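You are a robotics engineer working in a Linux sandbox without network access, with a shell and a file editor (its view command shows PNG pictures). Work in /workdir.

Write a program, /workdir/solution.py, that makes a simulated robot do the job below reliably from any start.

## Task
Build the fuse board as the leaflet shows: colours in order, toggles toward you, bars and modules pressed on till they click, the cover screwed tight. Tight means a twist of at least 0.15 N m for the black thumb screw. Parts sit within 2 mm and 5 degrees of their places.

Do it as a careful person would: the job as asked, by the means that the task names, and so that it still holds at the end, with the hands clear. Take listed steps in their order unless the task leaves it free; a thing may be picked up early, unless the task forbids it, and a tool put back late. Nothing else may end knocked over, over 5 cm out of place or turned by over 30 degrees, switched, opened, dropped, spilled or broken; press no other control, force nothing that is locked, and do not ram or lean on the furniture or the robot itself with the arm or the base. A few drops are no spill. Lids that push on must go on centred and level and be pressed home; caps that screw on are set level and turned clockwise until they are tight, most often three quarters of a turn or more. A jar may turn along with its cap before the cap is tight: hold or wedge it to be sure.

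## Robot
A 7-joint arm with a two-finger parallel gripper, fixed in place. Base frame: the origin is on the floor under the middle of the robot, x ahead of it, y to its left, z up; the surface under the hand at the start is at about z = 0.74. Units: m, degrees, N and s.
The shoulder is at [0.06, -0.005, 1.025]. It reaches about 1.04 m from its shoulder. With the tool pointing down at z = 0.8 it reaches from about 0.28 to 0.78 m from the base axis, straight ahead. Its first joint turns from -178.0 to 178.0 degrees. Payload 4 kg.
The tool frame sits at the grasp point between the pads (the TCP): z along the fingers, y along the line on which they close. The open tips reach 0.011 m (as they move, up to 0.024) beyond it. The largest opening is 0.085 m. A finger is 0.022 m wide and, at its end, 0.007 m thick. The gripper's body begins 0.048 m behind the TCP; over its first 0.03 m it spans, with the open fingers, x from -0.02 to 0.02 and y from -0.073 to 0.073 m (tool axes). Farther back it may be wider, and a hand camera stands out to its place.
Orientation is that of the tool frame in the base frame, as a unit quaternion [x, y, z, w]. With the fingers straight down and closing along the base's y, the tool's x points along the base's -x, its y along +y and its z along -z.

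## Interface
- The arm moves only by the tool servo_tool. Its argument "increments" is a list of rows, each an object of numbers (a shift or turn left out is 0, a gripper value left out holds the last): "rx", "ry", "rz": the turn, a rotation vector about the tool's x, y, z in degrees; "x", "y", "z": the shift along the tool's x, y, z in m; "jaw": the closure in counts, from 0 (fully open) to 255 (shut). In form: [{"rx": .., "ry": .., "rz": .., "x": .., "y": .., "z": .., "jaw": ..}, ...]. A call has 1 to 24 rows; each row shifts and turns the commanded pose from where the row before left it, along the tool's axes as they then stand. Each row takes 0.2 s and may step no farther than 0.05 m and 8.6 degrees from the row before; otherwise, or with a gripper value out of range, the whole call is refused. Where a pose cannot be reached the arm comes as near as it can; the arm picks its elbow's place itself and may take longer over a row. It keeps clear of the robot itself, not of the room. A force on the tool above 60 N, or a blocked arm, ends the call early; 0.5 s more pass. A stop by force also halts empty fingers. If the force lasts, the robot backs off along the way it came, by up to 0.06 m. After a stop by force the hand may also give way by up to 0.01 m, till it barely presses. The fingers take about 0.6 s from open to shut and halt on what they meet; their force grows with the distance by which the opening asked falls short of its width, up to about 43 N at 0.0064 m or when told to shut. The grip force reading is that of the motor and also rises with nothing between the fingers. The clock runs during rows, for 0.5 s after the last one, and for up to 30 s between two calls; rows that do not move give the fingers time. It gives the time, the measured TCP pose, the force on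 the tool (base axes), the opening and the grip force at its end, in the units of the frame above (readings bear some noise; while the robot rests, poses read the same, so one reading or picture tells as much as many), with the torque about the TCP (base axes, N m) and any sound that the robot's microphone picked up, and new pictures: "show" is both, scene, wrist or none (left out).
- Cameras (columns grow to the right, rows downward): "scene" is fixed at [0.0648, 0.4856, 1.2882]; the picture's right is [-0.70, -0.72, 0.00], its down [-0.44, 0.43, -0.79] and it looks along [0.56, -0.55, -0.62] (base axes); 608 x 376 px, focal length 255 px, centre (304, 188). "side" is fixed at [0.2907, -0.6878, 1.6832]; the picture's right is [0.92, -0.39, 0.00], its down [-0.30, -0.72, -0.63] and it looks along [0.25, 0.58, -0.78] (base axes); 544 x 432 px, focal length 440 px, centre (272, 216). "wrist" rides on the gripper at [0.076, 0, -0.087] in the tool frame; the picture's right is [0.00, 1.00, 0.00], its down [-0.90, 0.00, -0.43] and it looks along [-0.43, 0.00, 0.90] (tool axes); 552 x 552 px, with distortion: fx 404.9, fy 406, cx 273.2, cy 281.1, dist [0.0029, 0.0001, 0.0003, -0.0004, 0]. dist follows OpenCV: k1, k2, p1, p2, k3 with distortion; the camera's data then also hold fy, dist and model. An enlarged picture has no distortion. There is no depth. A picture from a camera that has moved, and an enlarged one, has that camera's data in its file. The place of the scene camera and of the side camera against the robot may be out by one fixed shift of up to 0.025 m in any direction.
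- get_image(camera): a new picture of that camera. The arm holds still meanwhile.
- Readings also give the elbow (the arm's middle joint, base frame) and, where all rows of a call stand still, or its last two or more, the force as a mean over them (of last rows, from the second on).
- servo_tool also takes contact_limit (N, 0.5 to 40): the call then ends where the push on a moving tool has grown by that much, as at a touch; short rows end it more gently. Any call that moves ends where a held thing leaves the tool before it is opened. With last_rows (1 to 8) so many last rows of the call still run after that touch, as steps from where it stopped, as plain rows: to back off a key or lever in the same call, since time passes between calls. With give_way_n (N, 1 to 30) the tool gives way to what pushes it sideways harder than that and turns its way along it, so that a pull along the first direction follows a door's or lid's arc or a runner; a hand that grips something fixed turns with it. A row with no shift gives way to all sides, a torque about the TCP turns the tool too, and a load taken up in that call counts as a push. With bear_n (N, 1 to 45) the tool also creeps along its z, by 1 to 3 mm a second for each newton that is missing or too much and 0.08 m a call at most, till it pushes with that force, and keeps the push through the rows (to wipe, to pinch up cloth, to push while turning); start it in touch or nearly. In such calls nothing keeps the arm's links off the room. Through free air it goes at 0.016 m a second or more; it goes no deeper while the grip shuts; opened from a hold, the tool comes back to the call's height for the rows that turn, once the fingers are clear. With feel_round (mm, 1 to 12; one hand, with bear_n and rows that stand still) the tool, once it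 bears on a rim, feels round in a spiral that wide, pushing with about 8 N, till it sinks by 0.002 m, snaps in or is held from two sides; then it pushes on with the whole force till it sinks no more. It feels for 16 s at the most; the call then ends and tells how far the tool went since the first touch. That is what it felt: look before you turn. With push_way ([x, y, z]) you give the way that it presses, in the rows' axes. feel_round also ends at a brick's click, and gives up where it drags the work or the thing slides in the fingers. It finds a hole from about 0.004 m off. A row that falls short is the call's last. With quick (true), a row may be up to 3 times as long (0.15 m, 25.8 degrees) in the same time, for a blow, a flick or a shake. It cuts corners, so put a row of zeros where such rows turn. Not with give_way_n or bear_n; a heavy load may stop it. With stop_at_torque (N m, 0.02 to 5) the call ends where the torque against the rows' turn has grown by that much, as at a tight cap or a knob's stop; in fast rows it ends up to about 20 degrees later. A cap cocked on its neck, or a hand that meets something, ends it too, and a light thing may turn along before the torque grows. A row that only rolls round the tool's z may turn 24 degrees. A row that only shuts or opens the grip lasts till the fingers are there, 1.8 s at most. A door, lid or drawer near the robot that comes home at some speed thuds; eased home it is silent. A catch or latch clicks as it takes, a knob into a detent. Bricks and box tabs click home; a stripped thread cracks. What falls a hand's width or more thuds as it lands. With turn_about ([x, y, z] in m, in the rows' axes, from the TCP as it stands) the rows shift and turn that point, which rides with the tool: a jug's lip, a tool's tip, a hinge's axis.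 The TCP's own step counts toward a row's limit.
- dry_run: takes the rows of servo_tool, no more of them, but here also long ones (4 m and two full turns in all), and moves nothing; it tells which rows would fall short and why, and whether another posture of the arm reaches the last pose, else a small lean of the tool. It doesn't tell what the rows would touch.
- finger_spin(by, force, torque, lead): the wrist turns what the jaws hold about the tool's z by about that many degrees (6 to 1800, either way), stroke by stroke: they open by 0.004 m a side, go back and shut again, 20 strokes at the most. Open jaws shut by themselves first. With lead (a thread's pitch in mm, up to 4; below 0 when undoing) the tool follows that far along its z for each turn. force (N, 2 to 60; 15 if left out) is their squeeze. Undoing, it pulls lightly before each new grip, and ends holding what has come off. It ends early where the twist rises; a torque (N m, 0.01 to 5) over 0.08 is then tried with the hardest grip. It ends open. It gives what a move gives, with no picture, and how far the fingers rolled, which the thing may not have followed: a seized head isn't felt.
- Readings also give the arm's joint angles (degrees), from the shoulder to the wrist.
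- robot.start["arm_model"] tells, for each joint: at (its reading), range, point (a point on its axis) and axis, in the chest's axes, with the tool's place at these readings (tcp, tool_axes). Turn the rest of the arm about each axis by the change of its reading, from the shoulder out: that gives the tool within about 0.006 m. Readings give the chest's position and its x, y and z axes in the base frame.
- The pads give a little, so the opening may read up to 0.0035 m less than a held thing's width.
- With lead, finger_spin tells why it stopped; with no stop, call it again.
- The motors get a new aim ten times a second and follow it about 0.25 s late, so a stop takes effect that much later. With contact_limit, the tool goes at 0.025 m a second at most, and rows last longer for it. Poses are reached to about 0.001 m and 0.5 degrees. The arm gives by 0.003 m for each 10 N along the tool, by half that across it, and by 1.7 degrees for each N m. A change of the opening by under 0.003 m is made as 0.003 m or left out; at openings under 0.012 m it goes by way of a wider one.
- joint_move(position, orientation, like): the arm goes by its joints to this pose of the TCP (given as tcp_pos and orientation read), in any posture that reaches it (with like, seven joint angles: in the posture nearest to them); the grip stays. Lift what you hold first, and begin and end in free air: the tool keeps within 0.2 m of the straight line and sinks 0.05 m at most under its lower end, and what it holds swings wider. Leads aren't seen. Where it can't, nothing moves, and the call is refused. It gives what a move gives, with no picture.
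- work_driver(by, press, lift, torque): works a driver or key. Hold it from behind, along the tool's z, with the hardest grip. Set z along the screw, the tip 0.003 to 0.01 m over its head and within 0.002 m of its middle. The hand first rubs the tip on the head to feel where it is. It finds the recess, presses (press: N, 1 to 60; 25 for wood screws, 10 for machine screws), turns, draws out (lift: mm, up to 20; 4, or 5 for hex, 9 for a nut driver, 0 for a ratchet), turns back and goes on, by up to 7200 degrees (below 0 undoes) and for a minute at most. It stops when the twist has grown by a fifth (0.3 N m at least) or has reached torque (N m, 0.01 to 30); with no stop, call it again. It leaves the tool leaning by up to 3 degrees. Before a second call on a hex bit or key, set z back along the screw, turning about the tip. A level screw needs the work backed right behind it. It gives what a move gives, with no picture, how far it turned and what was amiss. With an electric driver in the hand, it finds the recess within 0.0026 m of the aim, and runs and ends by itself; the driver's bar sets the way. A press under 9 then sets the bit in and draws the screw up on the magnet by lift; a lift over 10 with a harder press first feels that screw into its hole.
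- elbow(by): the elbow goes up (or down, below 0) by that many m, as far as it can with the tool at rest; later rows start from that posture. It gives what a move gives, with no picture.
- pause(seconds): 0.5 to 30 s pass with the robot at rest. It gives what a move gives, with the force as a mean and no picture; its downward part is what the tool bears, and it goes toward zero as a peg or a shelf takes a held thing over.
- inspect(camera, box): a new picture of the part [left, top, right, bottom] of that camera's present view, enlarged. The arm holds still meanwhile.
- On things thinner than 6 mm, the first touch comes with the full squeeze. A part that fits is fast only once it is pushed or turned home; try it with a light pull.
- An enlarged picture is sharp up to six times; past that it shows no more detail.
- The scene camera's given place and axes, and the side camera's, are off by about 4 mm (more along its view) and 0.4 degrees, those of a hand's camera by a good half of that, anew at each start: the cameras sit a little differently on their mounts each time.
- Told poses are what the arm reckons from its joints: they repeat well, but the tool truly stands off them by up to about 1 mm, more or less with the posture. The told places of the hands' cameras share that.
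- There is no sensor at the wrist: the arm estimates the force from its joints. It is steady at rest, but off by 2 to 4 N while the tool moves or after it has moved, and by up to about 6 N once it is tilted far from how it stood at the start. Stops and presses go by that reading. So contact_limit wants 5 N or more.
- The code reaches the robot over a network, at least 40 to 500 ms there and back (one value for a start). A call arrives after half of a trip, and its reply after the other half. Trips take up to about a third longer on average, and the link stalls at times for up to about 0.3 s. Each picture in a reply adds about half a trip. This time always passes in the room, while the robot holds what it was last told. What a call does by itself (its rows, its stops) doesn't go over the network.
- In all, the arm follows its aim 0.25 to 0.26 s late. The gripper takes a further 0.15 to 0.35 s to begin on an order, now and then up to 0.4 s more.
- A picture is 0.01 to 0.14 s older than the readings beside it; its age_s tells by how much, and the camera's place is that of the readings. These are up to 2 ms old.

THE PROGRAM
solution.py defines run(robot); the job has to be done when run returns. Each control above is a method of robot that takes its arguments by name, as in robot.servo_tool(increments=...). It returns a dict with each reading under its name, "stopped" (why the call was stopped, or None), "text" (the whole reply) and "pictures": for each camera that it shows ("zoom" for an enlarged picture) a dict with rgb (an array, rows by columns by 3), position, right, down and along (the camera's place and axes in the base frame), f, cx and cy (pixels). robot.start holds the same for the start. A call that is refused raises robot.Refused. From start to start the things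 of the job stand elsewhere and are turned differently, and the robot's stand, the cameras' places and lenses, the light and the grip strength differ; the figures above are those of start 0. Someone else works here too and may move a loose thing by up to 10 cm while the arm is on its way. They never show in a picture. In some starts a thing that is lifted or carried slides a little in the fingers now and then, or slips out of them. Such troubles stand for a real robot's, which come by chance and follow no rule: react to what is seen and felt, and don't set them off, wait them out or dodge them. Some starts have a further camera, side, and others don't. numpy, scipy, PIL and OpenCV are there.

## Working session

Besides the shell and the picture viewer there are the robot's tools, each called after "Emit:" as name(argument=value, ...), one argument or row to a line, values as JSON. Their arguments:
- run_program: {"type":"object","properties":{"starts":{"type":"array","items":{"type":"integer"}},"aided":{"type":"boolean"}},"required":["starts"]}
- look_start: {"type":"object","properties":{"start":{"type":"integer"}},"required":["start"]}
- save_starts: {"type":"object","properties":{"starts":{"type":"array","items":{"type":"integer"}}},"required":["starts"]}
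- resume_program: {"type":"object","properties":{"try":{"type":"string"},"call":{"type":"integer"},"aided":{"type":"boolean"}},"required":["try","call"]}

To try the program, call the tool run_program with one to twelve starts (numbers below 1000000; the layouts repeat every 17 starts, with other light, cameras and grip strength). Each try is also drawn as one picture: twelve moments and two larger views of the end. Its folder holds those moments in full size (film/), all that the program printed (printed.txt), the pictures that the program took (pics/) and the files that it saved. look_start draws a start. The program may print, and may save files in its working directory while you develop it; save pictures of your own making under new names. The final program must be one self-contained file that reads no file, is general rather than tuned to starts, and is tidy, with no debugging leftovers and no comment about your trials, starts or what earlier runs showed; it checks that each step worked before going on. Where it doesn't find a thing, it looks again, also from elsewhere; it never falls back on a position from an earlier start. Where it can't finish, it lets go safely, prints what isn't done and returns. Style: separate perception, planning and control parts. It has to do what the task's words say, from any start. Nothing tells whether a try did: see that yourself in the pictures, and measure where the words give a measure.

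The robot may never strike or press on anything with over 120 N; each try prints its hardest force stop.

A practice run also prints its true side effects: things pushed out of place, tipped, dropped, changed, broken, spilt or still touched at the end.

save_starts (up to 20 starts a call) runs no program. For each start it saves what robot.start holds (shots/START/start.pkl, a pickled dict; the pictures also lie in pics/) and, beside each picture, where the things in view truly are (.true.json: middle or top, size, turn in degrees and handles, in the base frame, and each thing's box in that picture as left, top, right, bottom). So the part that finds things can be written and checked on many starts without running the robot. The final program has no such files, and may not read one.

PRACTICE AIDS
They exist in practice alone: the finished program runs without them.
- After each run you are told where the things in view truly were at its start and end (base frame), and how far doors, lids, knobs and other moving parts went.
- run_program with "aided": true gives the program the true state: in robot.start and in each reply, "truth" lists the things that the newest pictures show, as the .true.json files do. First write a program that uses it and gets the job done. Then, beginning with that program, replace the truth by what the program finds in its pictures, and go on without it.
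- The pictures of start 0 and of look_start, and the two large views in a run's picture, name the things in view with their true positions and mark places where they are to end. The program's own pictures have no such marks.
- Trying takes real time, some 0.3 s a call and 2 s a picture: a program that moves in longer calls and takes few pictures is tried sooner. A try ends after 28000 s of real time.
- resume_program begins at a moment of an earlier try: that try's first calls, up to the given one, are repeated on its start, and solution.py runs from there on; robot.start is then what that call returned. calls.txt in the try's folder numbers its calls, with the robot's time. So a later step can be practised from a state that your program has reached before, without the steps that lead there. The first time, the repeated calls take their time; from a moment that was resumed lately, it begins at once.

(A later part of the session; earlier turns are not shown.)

View /workdir/v/s0.png

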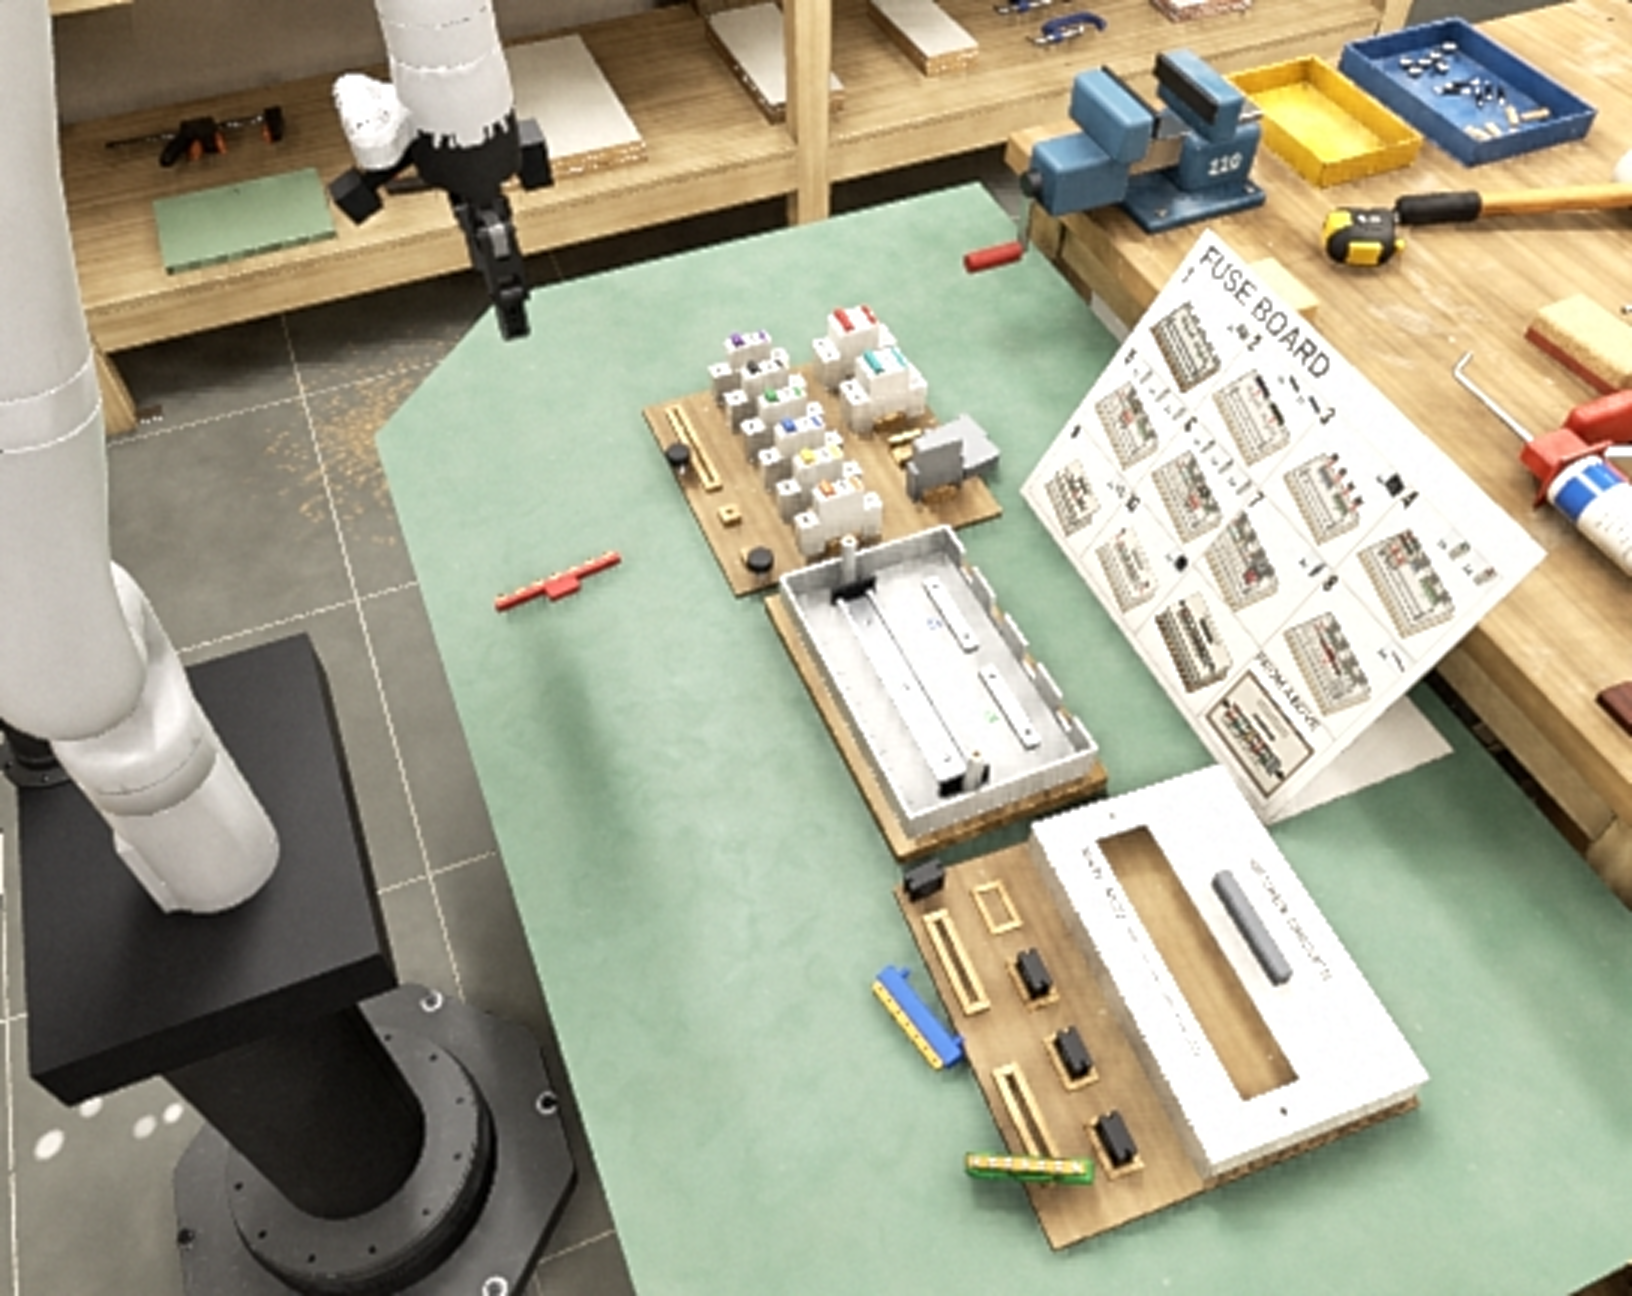

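View /workdir/v/side_0.png

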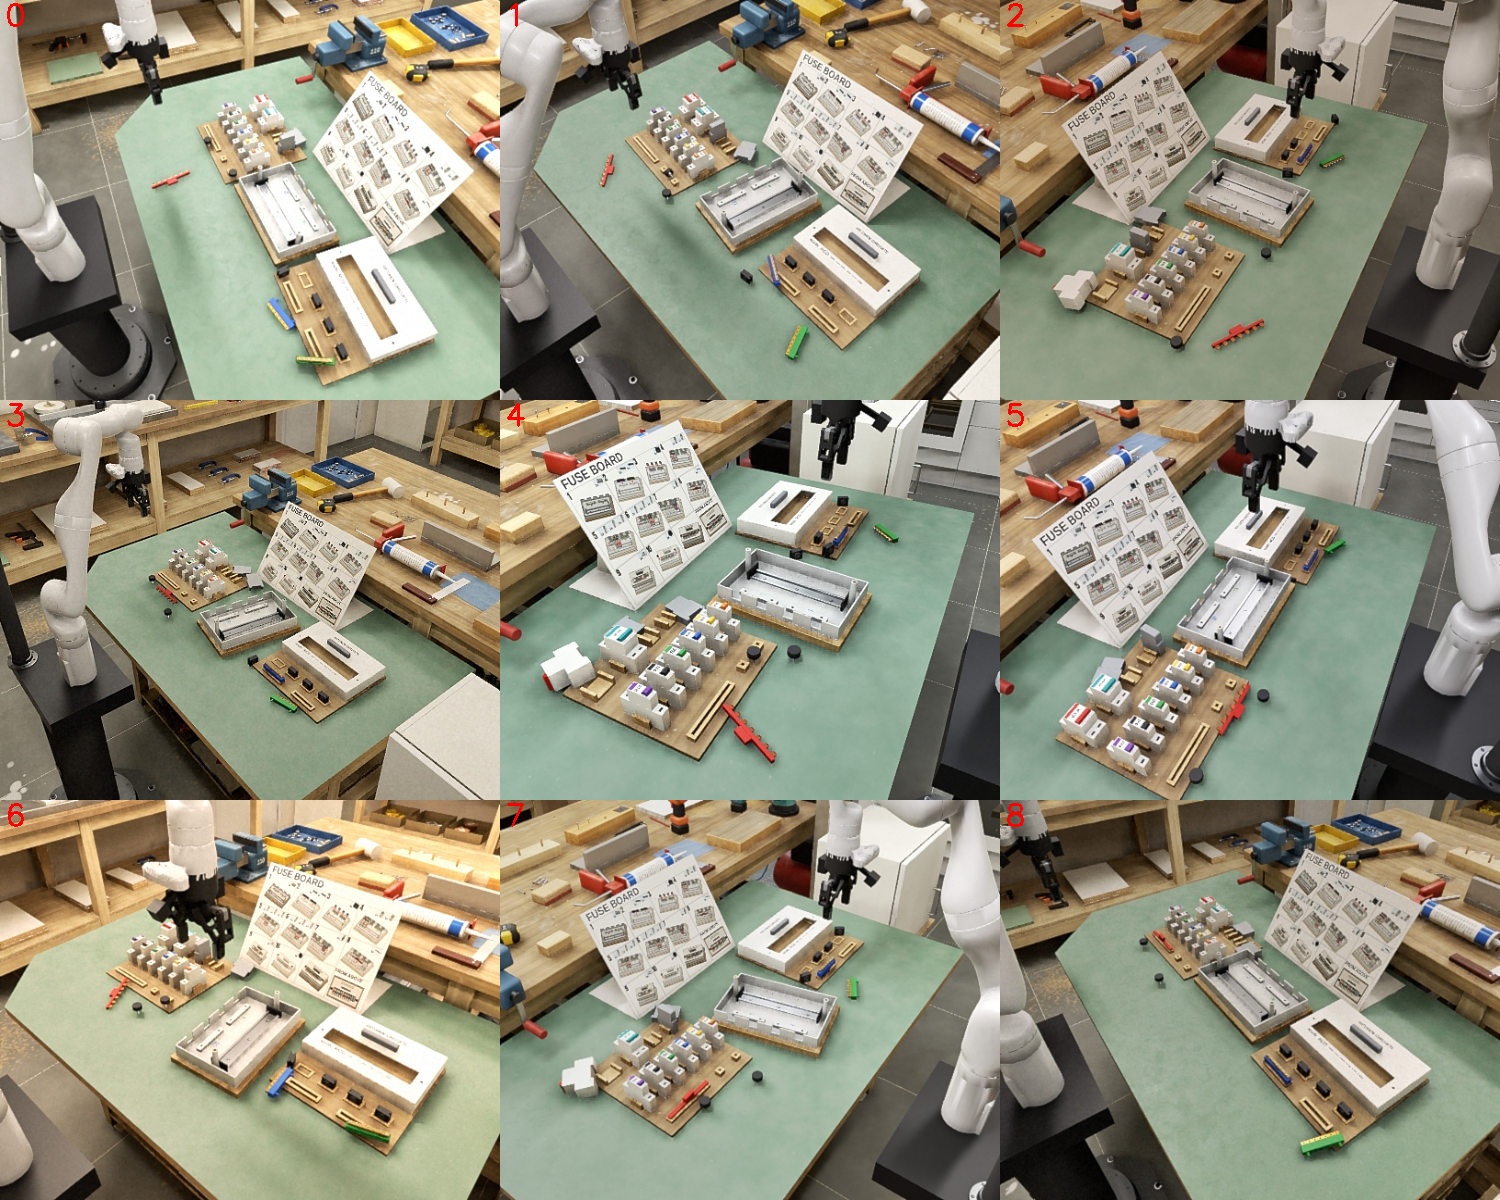

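View /workdir/v/side_9.png

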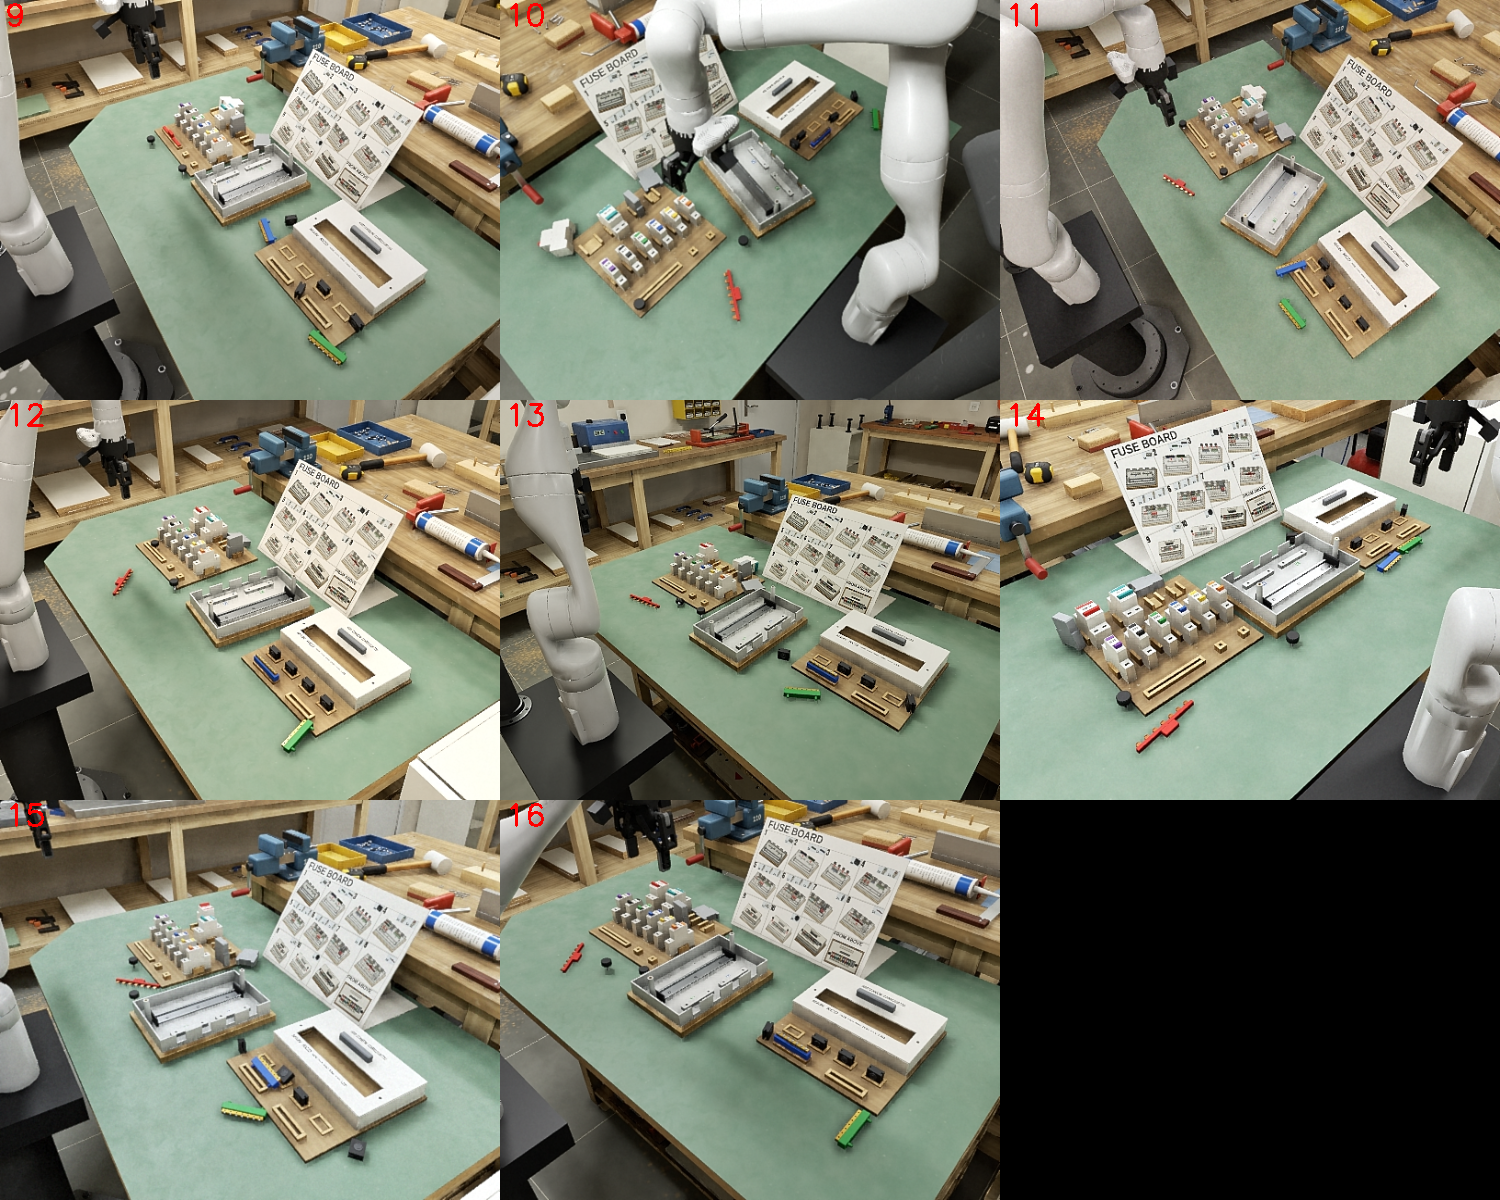

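```bash
cd /workdir; python3 -c "
import json,pickle
for s in range(17):
    d=pickle.load(open(f'shots/{s}/start.pkl','rb'))
    print('== start',s,d['tcp_pos'],d['orientation'],d['chest position'],d['joint angles'],list(d['pictures']))
    seen={}
    for c in ['scene','wrist','side']:
        for t in json.load(open(f'shots/{s}/pics/000_{c}.true.json'))['things']:
            seen[(t['name'],tuple(t['centre']))]=t
    for t in seen.values():
        if 'breaker' in t['name'] and not t['tilt'] and 'orange' not in t['name']: continue
        print('  ',t['name'][:18].ljust(18),t['centre'],t['yaw'],t['tilt'], {k:v for k,v in t.items() if k not in ('name','centre','size','yaw','tilt','foot_top_z','box')} or '')
" | head -150
```

```text
== start 0 [0.3985, 0.1899, 1.0651] [0.001, 1.0, 0.0, 0.0] [-0.0001, -0.0, 1.0248] [0.2, 14.3, -37.3, 89.6, 8.8, 79.1, 141.6] ['scene', 'wrist', 'side']
   fuse board case    [0.655, -0.07, 0.784] -90.0 0 
   black cable entry  [0.567, -0.246, 0.762] -175.0 0 
   black cable entry  [0.608, -0.347, 0.762] -93.0 0 
   black cable entry  [0.604, -0.411, 0.762] -93.0 0 
   black cable entry  [0.601, -0.475, 0.762] -93.0 0 
   white fuse board c [0.736, -0.386, 0.776] -93.0 0 
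   red isolator modul [0.768, 0.348, 0.789] -90.0 0 
   teal leakage modul [0.768, 0.274, 0.789] -90.0 0 
   orange breaker mod [0.654, 0.125, 0.789] -90.0 0 
   grey blank module  [0.819, 0.19, 0.758] 9.0 90 
   grey blank module  [0.768, 0.15, 0.785] -90.0 0 
== start 1 [0.4703, 0.1258, 1.0761] [0.0, 1.0, 0.0, 0.0] [0.0001, 0.0001, 1.0248] [-21.1, 26.7, -60.9, 80.2, 23.1, 86.4, 141.5] ['scene', 'wrist', 'side']
   fuse board case    [0.673, -0.137, 0.784] -8.0 0 
   black cable entry  [0.604, -0.337, 0.762] -90.0 0 
   black cable entry  [0.604, -0.401, 0.762] -90.0 0 
   black cable entry  [0.604, -0.465, 0.762] -90.0 0 
   black cable entry  [0.497, -0.291, 0.753] -83.0 0 
   white fuse board c [0.734, -0.433, 0.776] -90.0 0 
   red isolator modul [0.763, 0.28, 0.789] -94.0 0 
   teal leakage modul [0.757, 0.207, 0.789] -94.0 0 
   orange breaker mod [0.632, 0.067, 0.789] -94.0 0 
   grey blank module  [0.752, 0.139, 0.785] -94.0 0 
   grey blank module  [0.778, 0.038, 0.758] -52.0 90 
== start 2 [0.4534, -0.0766, 1.0554] [0.001, 1.0, 0.0, 0.0] [-0.0001, 0.0002, 1.0246] [9.5, 13.2, 26.5, 90.7, -6.0, 77.4, -162.4] ['scene', 'wrist', 'side']
   fuse board case    [0.561, -0.016, 0.784] -4.0 0 
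   black cable entry  [0.554, -0.237, 0.762] -90.0 0 
   black cable entry  [0.554, -0.301, 0.762] -90.0 0 
   black cable entry  [0.52, -0.177, 0.753] 21.0 0 
   black cable entry  [0.492, -0.492, 0.753] 132.0 0 
   white fuse board c [0.684, -0.333, 0.776] -90.0 0 
   red isolator modul [0.784, 0.43, 0.764] 0.0 102 
   teal leakage modul [0.718, 0.324, 0.789] -90.0 0 
   orange breaker mod [0.604, 0.175, 0.789] -90.0 0 
   grey blank module  [0.718, 0.256, 0.785] -90.0 0 
   grey blank module  [0.767, 0.151, 0.758] -48.0 90 
== start 3 [0.4551, 0.2975, 1.0475] [0.001, 1.0, 0.001, 0.001] [0.0001, 0.0002, 1.0249] [31.1, 26.3, -9.6, 72.4, 4.3, 81.5, 139.6] ['scene', 'wrist', 'side']
   fuse board case    [0.594, -0.134, 0.784] -10.0 0 
   black cable entry  [0.498, -0.28, 0.753] -8.0 0 
   black cable entry  [0.554, -0.401, 0.762] -90.0 0 
   black cable entry  [0.554, -0.465, 0.762] -90.0 0 
   black cable entry  [0.554, -0.529, 0.762] -90.0 0 
   white fuse board c [0.684, -0.433, 0.776] -90.0 0 
   red isolator modul [0.718, 0.298, 0.789] -90.0 0 
   teal leakage modul [0.718, 0.224, 0.789] -90.0 0 
   orange breaker mod [0.604, 0.075, 0.789] -90.0 0 
   grey blank module  [0.76, 0.045, 0.757] -90.0 79 
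   grey blank module  [0.765, 0.127, 0.758] -3.0 90 
== start 4 [0.5018, -0.1804, 1.0016] [0.0, 1.0, 0.0, 0.0] [-0.0, 0.0002, 1.0247] [3.5, 28.1, 41.0, 83.8, -18.6, 75.1, -141.1] ['scene', 'wrist', 'side']
   fuse board case    [0.52, -0.04, 0.784] -3.0 0 
   black cable entry  [0.558, -0.292, 0.762] -90.0 0 
   black cable entry  [0.584, -0.21, 0.753] 53.0 0 
   black cable entry  [0.517, -0.253, 0.762] 72.0 0 
   black cable entry  [0.571, -0.525, 0.762] 28.0 0 
   white fuse board c [0.688, -0.388, 0.776] -90.0 0 
   red isolator modul [0.794, 0.347, 0.763] 0.0 94 
   teal leakage modul [0.718, 0.274, 0.789] -90.0 0 
   orange breaker mod [0.604, 0.125, 0.789] -90.0 0 
   grey blank module  [0.767, 0.217, 0.758] -1.0 90 
   grey blank module  [0.702, 0.105, 0.758] -93.0 90 
== start 5 [0.5065, -0.0044, 1.0698] [0.001, 1.0, 0.0, 0.001] [-0.0, 0.0001, 1.0247] [133.3, -44.4, 87.4, 81.0, 45.0, 98.2, 141.1] ['scene', 'wrist', 'side']
   fuse board case    [0.555, 0.03, 0.784] -90.0 0 
   black cable entry  [0.482, -0.131, 0.752] 180.0 61 
   black cable entry  [0.504, -0.251, 0.762] -90.0 0 
   black cable entry  [0.504, -0.315, 0.762] -90.0 0 
   black cable entry  [0.504, -0.379, 0.762] -90.0 0 
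   white fuse board c [0.634, -0.283, 0.776] -90.0 0 
   red isolator modul [0.668, 0.448, 0.789] -90.0 0 
   teal leakage modul [0.668, 0.374, 0.789] -90.0 0 
   orange breaker mod [0.554, 0.225, 0.789] -90.0 0 
   grey blank module  [0.715, 0.32, 0.758] 15.0 90 
   grey blank module  [0.67, 0.221, 0.784] -98.0 0 
== start 6 [0.4766, -0.1163, 1.0664] [-0.001, 1.0, 0.0, 0.002] [-0.0001, 0.0001, 1.0248] [9.7, 18.2, 36.0, 83.7, -10.8, 81.4, -153.5] ['scene', 'wrist', 'side']
   fuse board case    [0.586, -0.113, 0.784] 6.0 0 
   black cable entry  [0.601, -0.253, 0.762] 22.0 0 
   black cable entry  [0.604, -0.351, 0.762] -90.0 0 
   black cable entry  [0.604, -0.415, 0.762] -90.0 0 
   black cable entry  [0.604, -0.479, 0.762] -90.0 0 
   white fuse board c [0.734, -0.383, 0.776] -90.0 0 
   red isolator modul [0.768, 0.348, 0.789] -90.0 0 
   teal leakage modul [0.768, 0.274, 0.789] -90.0 0 
   orange breaker mod [0.654, 0.125, 0.789] -90.0 0 
   grey blank module  [0.768, 0.206, 0.785] -90.0 0 
   grey blank module  [0.808, 0.083, 0.755] -84.0 92 
== start 7 [0.5079, -0.1927, 1.0126] [0.0, 1.0, 0.0, 0.0] [0.0, 0.0002, 1.0248] [1.4, 29.0, 40.6, 80.1, -18.8, 77.8, -140.4] ['scene', 'wrist', 'side']
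   fuse board case    [0.566, -0.025, 0.784] 13.0 0 
   black cable entry  [0.583, -0.198, 0.762] -119.0 0 
   black cable entry  [0.604, -0.301, 0.762] -90.0 0 
   black cable entry  [0.604, -0.365, 0.762] -90.0 0 
   black cable entry  [0.621, -0.465, 0.762] 36.0 0 
   white fuse board c [0.734, -0.333, 0.776] -90.0 0 
   red isolator modul [0.802, 0.429, 0.764] 89.0 97 
   teal leakage modul [0.761, 0.299, 0.789] -91.0 0 
   orange breaker mod [0.645, 0.151, 0.789] -91.0 0 
   grey blank module  [0.799, 0.14, 0.758] -38.0 90 
   grey blank module  [0.759, 0.175, 0.785] -91.0 0 
== start 8 [0.2607, 0.379, 0.9951] [0.0, 1.0, 0.0, 0.0] [-0.0001, -0.0, 1.0249] [61.8, 19.1, -0.2, 93.0, 0.1, 68.0, 118.0] ['scene', 'wrist', 'side']
   fuse board case    [0.605, -0.02, 0.784] -90.0 0 
   black cable entry  [0.554, -0.237, 0.762] -90.0 0 
   black cable entry  [0.554, -0.301, 0.762] -90.0 0 
   black cable entry  [0.554, -0.365, 0.762] -90.0 0 
   black cable entry  [0.554, -0.429, 0.762] -90.0 0 
   white fuse board c [0.684, -0.333, 0.776] -90.0 0 
   red isolator modul [0.718, 0.398, 0.789] -90.0 0 
   teal leakage modul [0.718, 0.324, 0.789] -90.0 0 
   orange breaker mod [0.604, 0.175, 0.789] -90.0 0 
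   grey blank module  [0.712, 0.148, 0.758] -90.0 90 
   grey blank module  [0.768, 0.255, 0.758] 4.0 90 
== start 9 [0.4276, 0.1679, 1.0971] [0.0, 1.0, -0.001, 0.0] [-0.0001, 0.0001, 1.0249] [2.7, 14.7, -29.0, 82.0, 7.2, 85.1, 148.4] ['scene', 'wrist', 'side']
   fuse board case    [0.619, 0.019, 0.784] -1.0 0 
   black cable entry  [0.633, -0.158, 0.753] -22.0 0 
   black cable entry  [0.518, -0.345, 0.762] 27.0 0 
   black cable entry  [0.566, -0.368, 0.762] -88.0 0 
   black cable entry  [0.57, -0.469, 0.762] 85.0 0 
   white fuse board c [0.695, -0.333, 0.776] -88.0 0 
   red isolator modul [0.784, 0.399, 0.764] 0.0 102 
   teal leakage modul [0.718, 0.324, 0.789] -90.0 0 
   orange breaker mod [0.604, 0.175, 0.789] -90.0 0 
   grey blank module  [0.718, 0.256, 0.785] -90.0 0 
   grey blank module  [0.757, 0.166, 0.758] -23.0 90 
== start 10 [0.4491, 0.099, 1.0492] [0.0, 1.0, 0.0, -0.001] [0.0002, 0.0, 1.0247] [-29.5, 24.8, -64.5, 89.2, 22.5, 80.3, 143.2] ['scene', 'wrist', 'side']
   fuse board case    [0.497, -0.124, 0.784] 167.0 0 
   black cable entry  [0.504, -0.337, 0.762] -90.0 0 
   black cable entry  [0.477, -0.464, 0.762] 72.0 0 
   black cable entry  [0.498, -0.299, 0.762] 176.0 0 
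   black cable entry  [0.487, -0.593, 0.753] 141.0 0 
   white fuse board c [0.634, -0.433, 0.776] -90.0 0 
   red isolator modul [0.744, 0.348, 0.762] 50.0 100 
   teal leakage modul [0.668, 0.224, 0.789] -90.0 0 
   orange breaker mod [0.554, 0.075, 0.789] -90.0 0 
   grey blank module  [0.668, 0.156, 0.785] -90.0 0 
   grey blank module  [0.717, 0.07, 0.758] 19.0 90 
== start 11 [0.4267, 0.1448, 1.0561] [0.0, 1.0, 0.0, 0.001] [0.0, -0.0001, 1.0248] [-17.7, 19.2, -53.6, 89.7, 15.6, 79.0, 142.6] ['scene', 'wrist', 'side']
   fuse board case    [0.633, -0.071, 0.784] -158.0 0 
   black cable entry  [0.625, -0.305, 0.762] 94.0 0 
   black cable entry  [0.604, -0.351, 0.762] -90.0 0 
   black cable entry  [0.604, -0.415, 0.762] -90.0 0 
   black cable entry  [0.604, -0.479, 0.762] -90.0 0 
   white fuse board c [0.734, -0.383, 0.776] -90.0 0 
   red isolator modul [0.838, 0.347, 0.763] 0.0 102 
   teal leakage modul [0.768, 0.274, 0.789] -90.0 0 
   orange breaker mod [0.654, 0.125, 0.789] -90.0 0 
   grey blank module  [0.768, 0.206, 0.785] -90.0 0 
   grey blank module  [0.819, 0.142, 0.758] -4.0 90 
== start 12 [0.4167, 0.1949, 1.0153] [0.0, 1.0, 0.0, 0.0] [0.0, 0.0, 1.0247] [-0.6, 19.6, -39.7, 93.5, 13.1, 71.6, 138.4] ['scene', 'wrist', 'side']
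   fuse board case    [0.609, -0.144, 0.784] -5.0 0 
   black cable entry  [0.554, -0.337, 0.762] -90.0 0 
   black cable entry  [0.554, -0.401, 0.762] -90.0 0 
   black cable entry  [0.554, -0.465, 0.762] -90.0 0 
   black cable entry  [0.554, -0.529, 0.762] -90.0 0 
```

```bash
cd /workdir; cat > solution.py <<'EOF'
import numpy as np
from scipy.spatial.transform import Rotation as Rot
def run(robot):
    for box in ([338,70,520,280],[375,70,465,160],[420,110,520,210],[338,120,428,210],[380,180,470,275]):
        r=robot.inspect(camera='side',box=box)
        print(r['text'], r['pictures']['zoom']['rgb'].shape, {k:v for k,v in r['pictures']['zoom'].items() if k!='rgb'})
    r=robot.inspect(camera='scene',box=[190,65,290,150])
    r=robot.inspect(camera='wrist',box=[190,290,450,520])
    r=robot.inspect(camera='wrist',box=[200,80,350,240])
    print(r['text'], r['pictures']['zoom']['rgb'].shape, {k:v for k,v in r['pictures']['zoom'].items() if k!='rgb'})
EOF
```

```text
(no output)
```

Emit:
run_program(
  starts=[0],
)

```text
start 0: the program ran to its end; ended at 1 s after 8 calls; force stops 0; side effects: none; picture: runs/002_start0/film.png
truly, at the start (base frame, m): fuse board case middle [0.655, -0.07, 0.784], turned -90.0 degrees; black cable entry middle [0.567, -0.246, 0.762], turned -175.0 degrees; black cable entry middle [0.608, -0.347, 0.762], turned -93.0 degrees; black cable entry middle [0.604, -0.411, 0.762], turned -93.0 degrees; black cable entry middle [0.601, -0.475, 0.762], turned -93.0 degrees; white fuse board cover middle [0.736, -0.386, 0.776], turned -93.0 degrees; red isolator module middle [0.768, 0.348, 0.789], turned -90.0 degrees; teal leakage module middle [0.768, 0.274, 0.789], turned -90.0 degrees; black breaker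 module middle [0.654, 0.313, 0.789], turned -90.0 degrees; yellow breaker module middle [0.654, 0.172, 0.789], turned -90.0 degrees; blue breaker module middle [0.654, 0.219, 0.789], turned -90.0 degrees; orange breaker module middle [0.654, 0.125, 0.789], turned -90.0 degrees; purple breaker module middle [0.654, 0.36, 0.789], turned -90.0 degrees; green breaker module middle [0.654, 0.266, 0.789], turned -90.0 degrees; grey blank module middle [0.819, 0.19, 0.758], turned 9.0 degrees; grey blank module middle [0.768, 0.15, 0.785], turned -90.0 degrees
truly, at the end (base frame, m): fuse board case middle [0.655, -0.07, 0.784], turned -90.0 degrees; black cable entry middle [0.567, -0.246, 0.762], turned -175.0 degrees; black cable entry middle [0.608, -0.347, 0.762], turned -93.0 degrees; black cable entry middle [0.604, -0.411, 0.762], turned -93.0 degrees; black cable entry middle [0.601, -0.475, 0.762], turned -93.0 degrees; white fuse board cover middle [0.736, -0.386, 0.776], turned -93.0 degrees; red isolator module middle [0.768, 0.348, 0.789], turned -90.0 degrees; teal leakage module middle [0.768, 0.274, 0.789], turned -90.0 degrees; black breaker module middle [0.654, 0.313, 0.789], turned -90.0 degrees; yellow breaker module middle [0.654, 0.172, 0.789], turned -90.0 degrees; blue breaker module middle [0.654, 0.219, 0.789], turned -90.0 degrees; orange breaker module middle [0.654, 0.125, 0.789], turned -90.0 degrees; purple breaker module middle [0.654, 0.36, 0.789], turned -90.0 degrees; green breaker module middle [0.654, 0.266, 0.789], turned -90.0 degrees; grey blank module middle [0.819, 0.19, 0.758], turned 9.0 degrees; grey blank module middle [0.768, 0.15, 0.785], turned -90.0 degrees
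2.06 times; it has an f, cx and cy of its own (432, 544, 3) {'position': array([ 0.2907, -0.6878,  1.6832]), 'right': array([ 0.9205, -0.3908,  0.    ]), 'down': array([-0.3044, -0.717 , -0.6272]), 'along': array([ 0.2451,  0.5773, -0.7789]), 'f': 905.0, 'cx': -15.5, 'cy': 300.3, 'age_s': 0.045}
4.80 times; it has an f, cx and cy of its own (432, 544, 3) {'position': array([ 0.2907, -0.6878,  1.6832]), 'right': array([ 0.9205, -0.3908,  0.    ]), 'down': array([-0.3044, -0.717 , -0.6272]), 'along': array([ 0.2451,  0.5773, -0.7789]), 'f': 2111.8, 'cx': -438.4, 'cy': 700.8, 'age_s': 0.035}
4.32 times; it has an f, cx and cy of its own (432, 544, 3) {'position': array([ 0.2907, -0.6878,  1.6832]), 'right': array([ 0.9205, -0.3908,  0.    ]), 'down': array([-0.3044, -0.717 , -0.6272]), 'along': array([ 0.2451,  0.5773, -0.7789]), 'f': 1900.6, 'cx': -583.4, 'cy': 457.9, 'age_s': 0.035}
4.80 times; it has an f, cx and cy of its own (432, 544, 3) {'position': array([ 0.2907, -0.6878,  1.6832]), 'right': array([ 0.9205, -0.3908,  0.    ]), 'down': array([-0.3044, -0.717 , -0.6272]), 'along': array([ 0.2451,  0.5773, -0.7789]), 'f': 2111.8, 'cx': -260.8, 'cy': 460.8, 'age_s': 0.024}
4.55 times; it has an f, cx and cy of its own (432, 544, 3) {'position': array([ 0.2907, -0.6878,  1.6832]), 'right': array([ 0.9205, -0.3908,  0.    ]), 'down': array([-0.3044, -0.717 , -0.6272]), 'along': array([ 0.2451,  0.5773, -0.7789]), 'f': 2000.6, 'cx': -423.7, 'cy': 163.7, 'age_s': 0.024}
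3.46 times; it has an f, cx and cy of its own (552, 552, 3) {'position': array([0.3236, 0.1897, 1.1523]), 'right': array([2.6e-03, 1.0e+00, 1.0e-04]), 'down': array([ 0.9032, -0.0023,  0.4292]), 'along': array([ 0.4292, -0.001 , -0.9032]), 'f': 1401.3, 'cx': 269.6, 'cy': 693.8, 'age_s': 0.047}
```

Emit:
look_start(
  start=4,
)

```text
time: 0.0
tcp_pos: [0.5018, -0.1804, 1.0016]
orientation: [0.0, 1.0, 0.0, 0.0]
wrist_force: [0.0, 0.0, 0.0]
moment: [0.0, 0.0, 0.0]
gripper_width: 0.0852
grip_force: 0.1
joint angles: [3.5, 28.1, 41.0, 83.8, -18.6, 75.1, -141.1]
elbow: [0.2619, 0.005, 1.3941]
chest position: [-0.0, 0.0002, 1.0247]
chest axes: [[1.0, -0.0002, 0.0], [0.0002, 1.0, 0.0], [0.0, 0.0, 1.0]]
pictures: runs/003_start4/pics/000_scene.png, runs/003_start4/pics/000_wrist.png, runs/003_start4/pics/000_side.png
```

```bash
cd /workdir; ls -R runs/002_start0 | head -50; cat runs/002_start0/calls.txt; python3 -c "
import cv2,numpy as np,glob
f=sorted(glob.glob('runs/002_start0/pics/*zoom*.png'));print(f)
ims=[cv2.resize(cv2.imread(x),(816,648),interpolation=cv2.INTER_CUBIC) for x in f]
cv2.imwrite('v/a.png',np.vstack([np.hstack(ims[1:3]),np.hstack(ims[3:5])]))
cv2.imwrite('v/b.png',np.vstack([np.hstack([ims[0],ims[5]]),np.hstack(ims[6:8])]))
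"
```

```text
runs/002_start0:
calls.txt
film
film.png
pics
printed.txt
solution.py

runs/002_start0/film:
00_0s.png
01_0s.png
02_0s.png
03_0s.png
04_0s.png
05_0s.png
06_1s.png
07_1s.png
08_1s.png
09_1s.png
10_1s.png
11_1s.png

runs/002_start0/pics:
000_scene.json
000_scene.png
000_side.json
000_side.png
000_wrist.json
000_wrist.png
001_zoom.json
001_zoom.png
002_zoom.json
002_zoom.png
003_zoom.json
003_zoom.png
004_zoom.json
004_zoom.png
005_zoom.json
005_zoom.png
006_zoom.json
006_zoom.png
007_zoom.json
007_zoom.png
008_zoom.json
008_zoom.png
1 0.1 s inspect
2 0.1 s inspect
3 0.2 s inspect
4 0.3 s inspect
5 0.4 s inspect
6 0.5 s inspect
7 0.6 s inspect
8 0.7 s inspect
['runs/002_start0/pics/001_zoom.png', 'runs/002_start0/pics/002_zoom.png', 'runs/002_start0/pics/003_zoom.png', 'runs/002_start0/pics/004_zoom.png', 'runs/002_start0/pics/005_zoom.png', 'runs/002_start0/pics/006_zoom.png', 'runs/002_start0/pics/007_zoom.png', 'runs/002_start0/pics/008_zoom.png']
```

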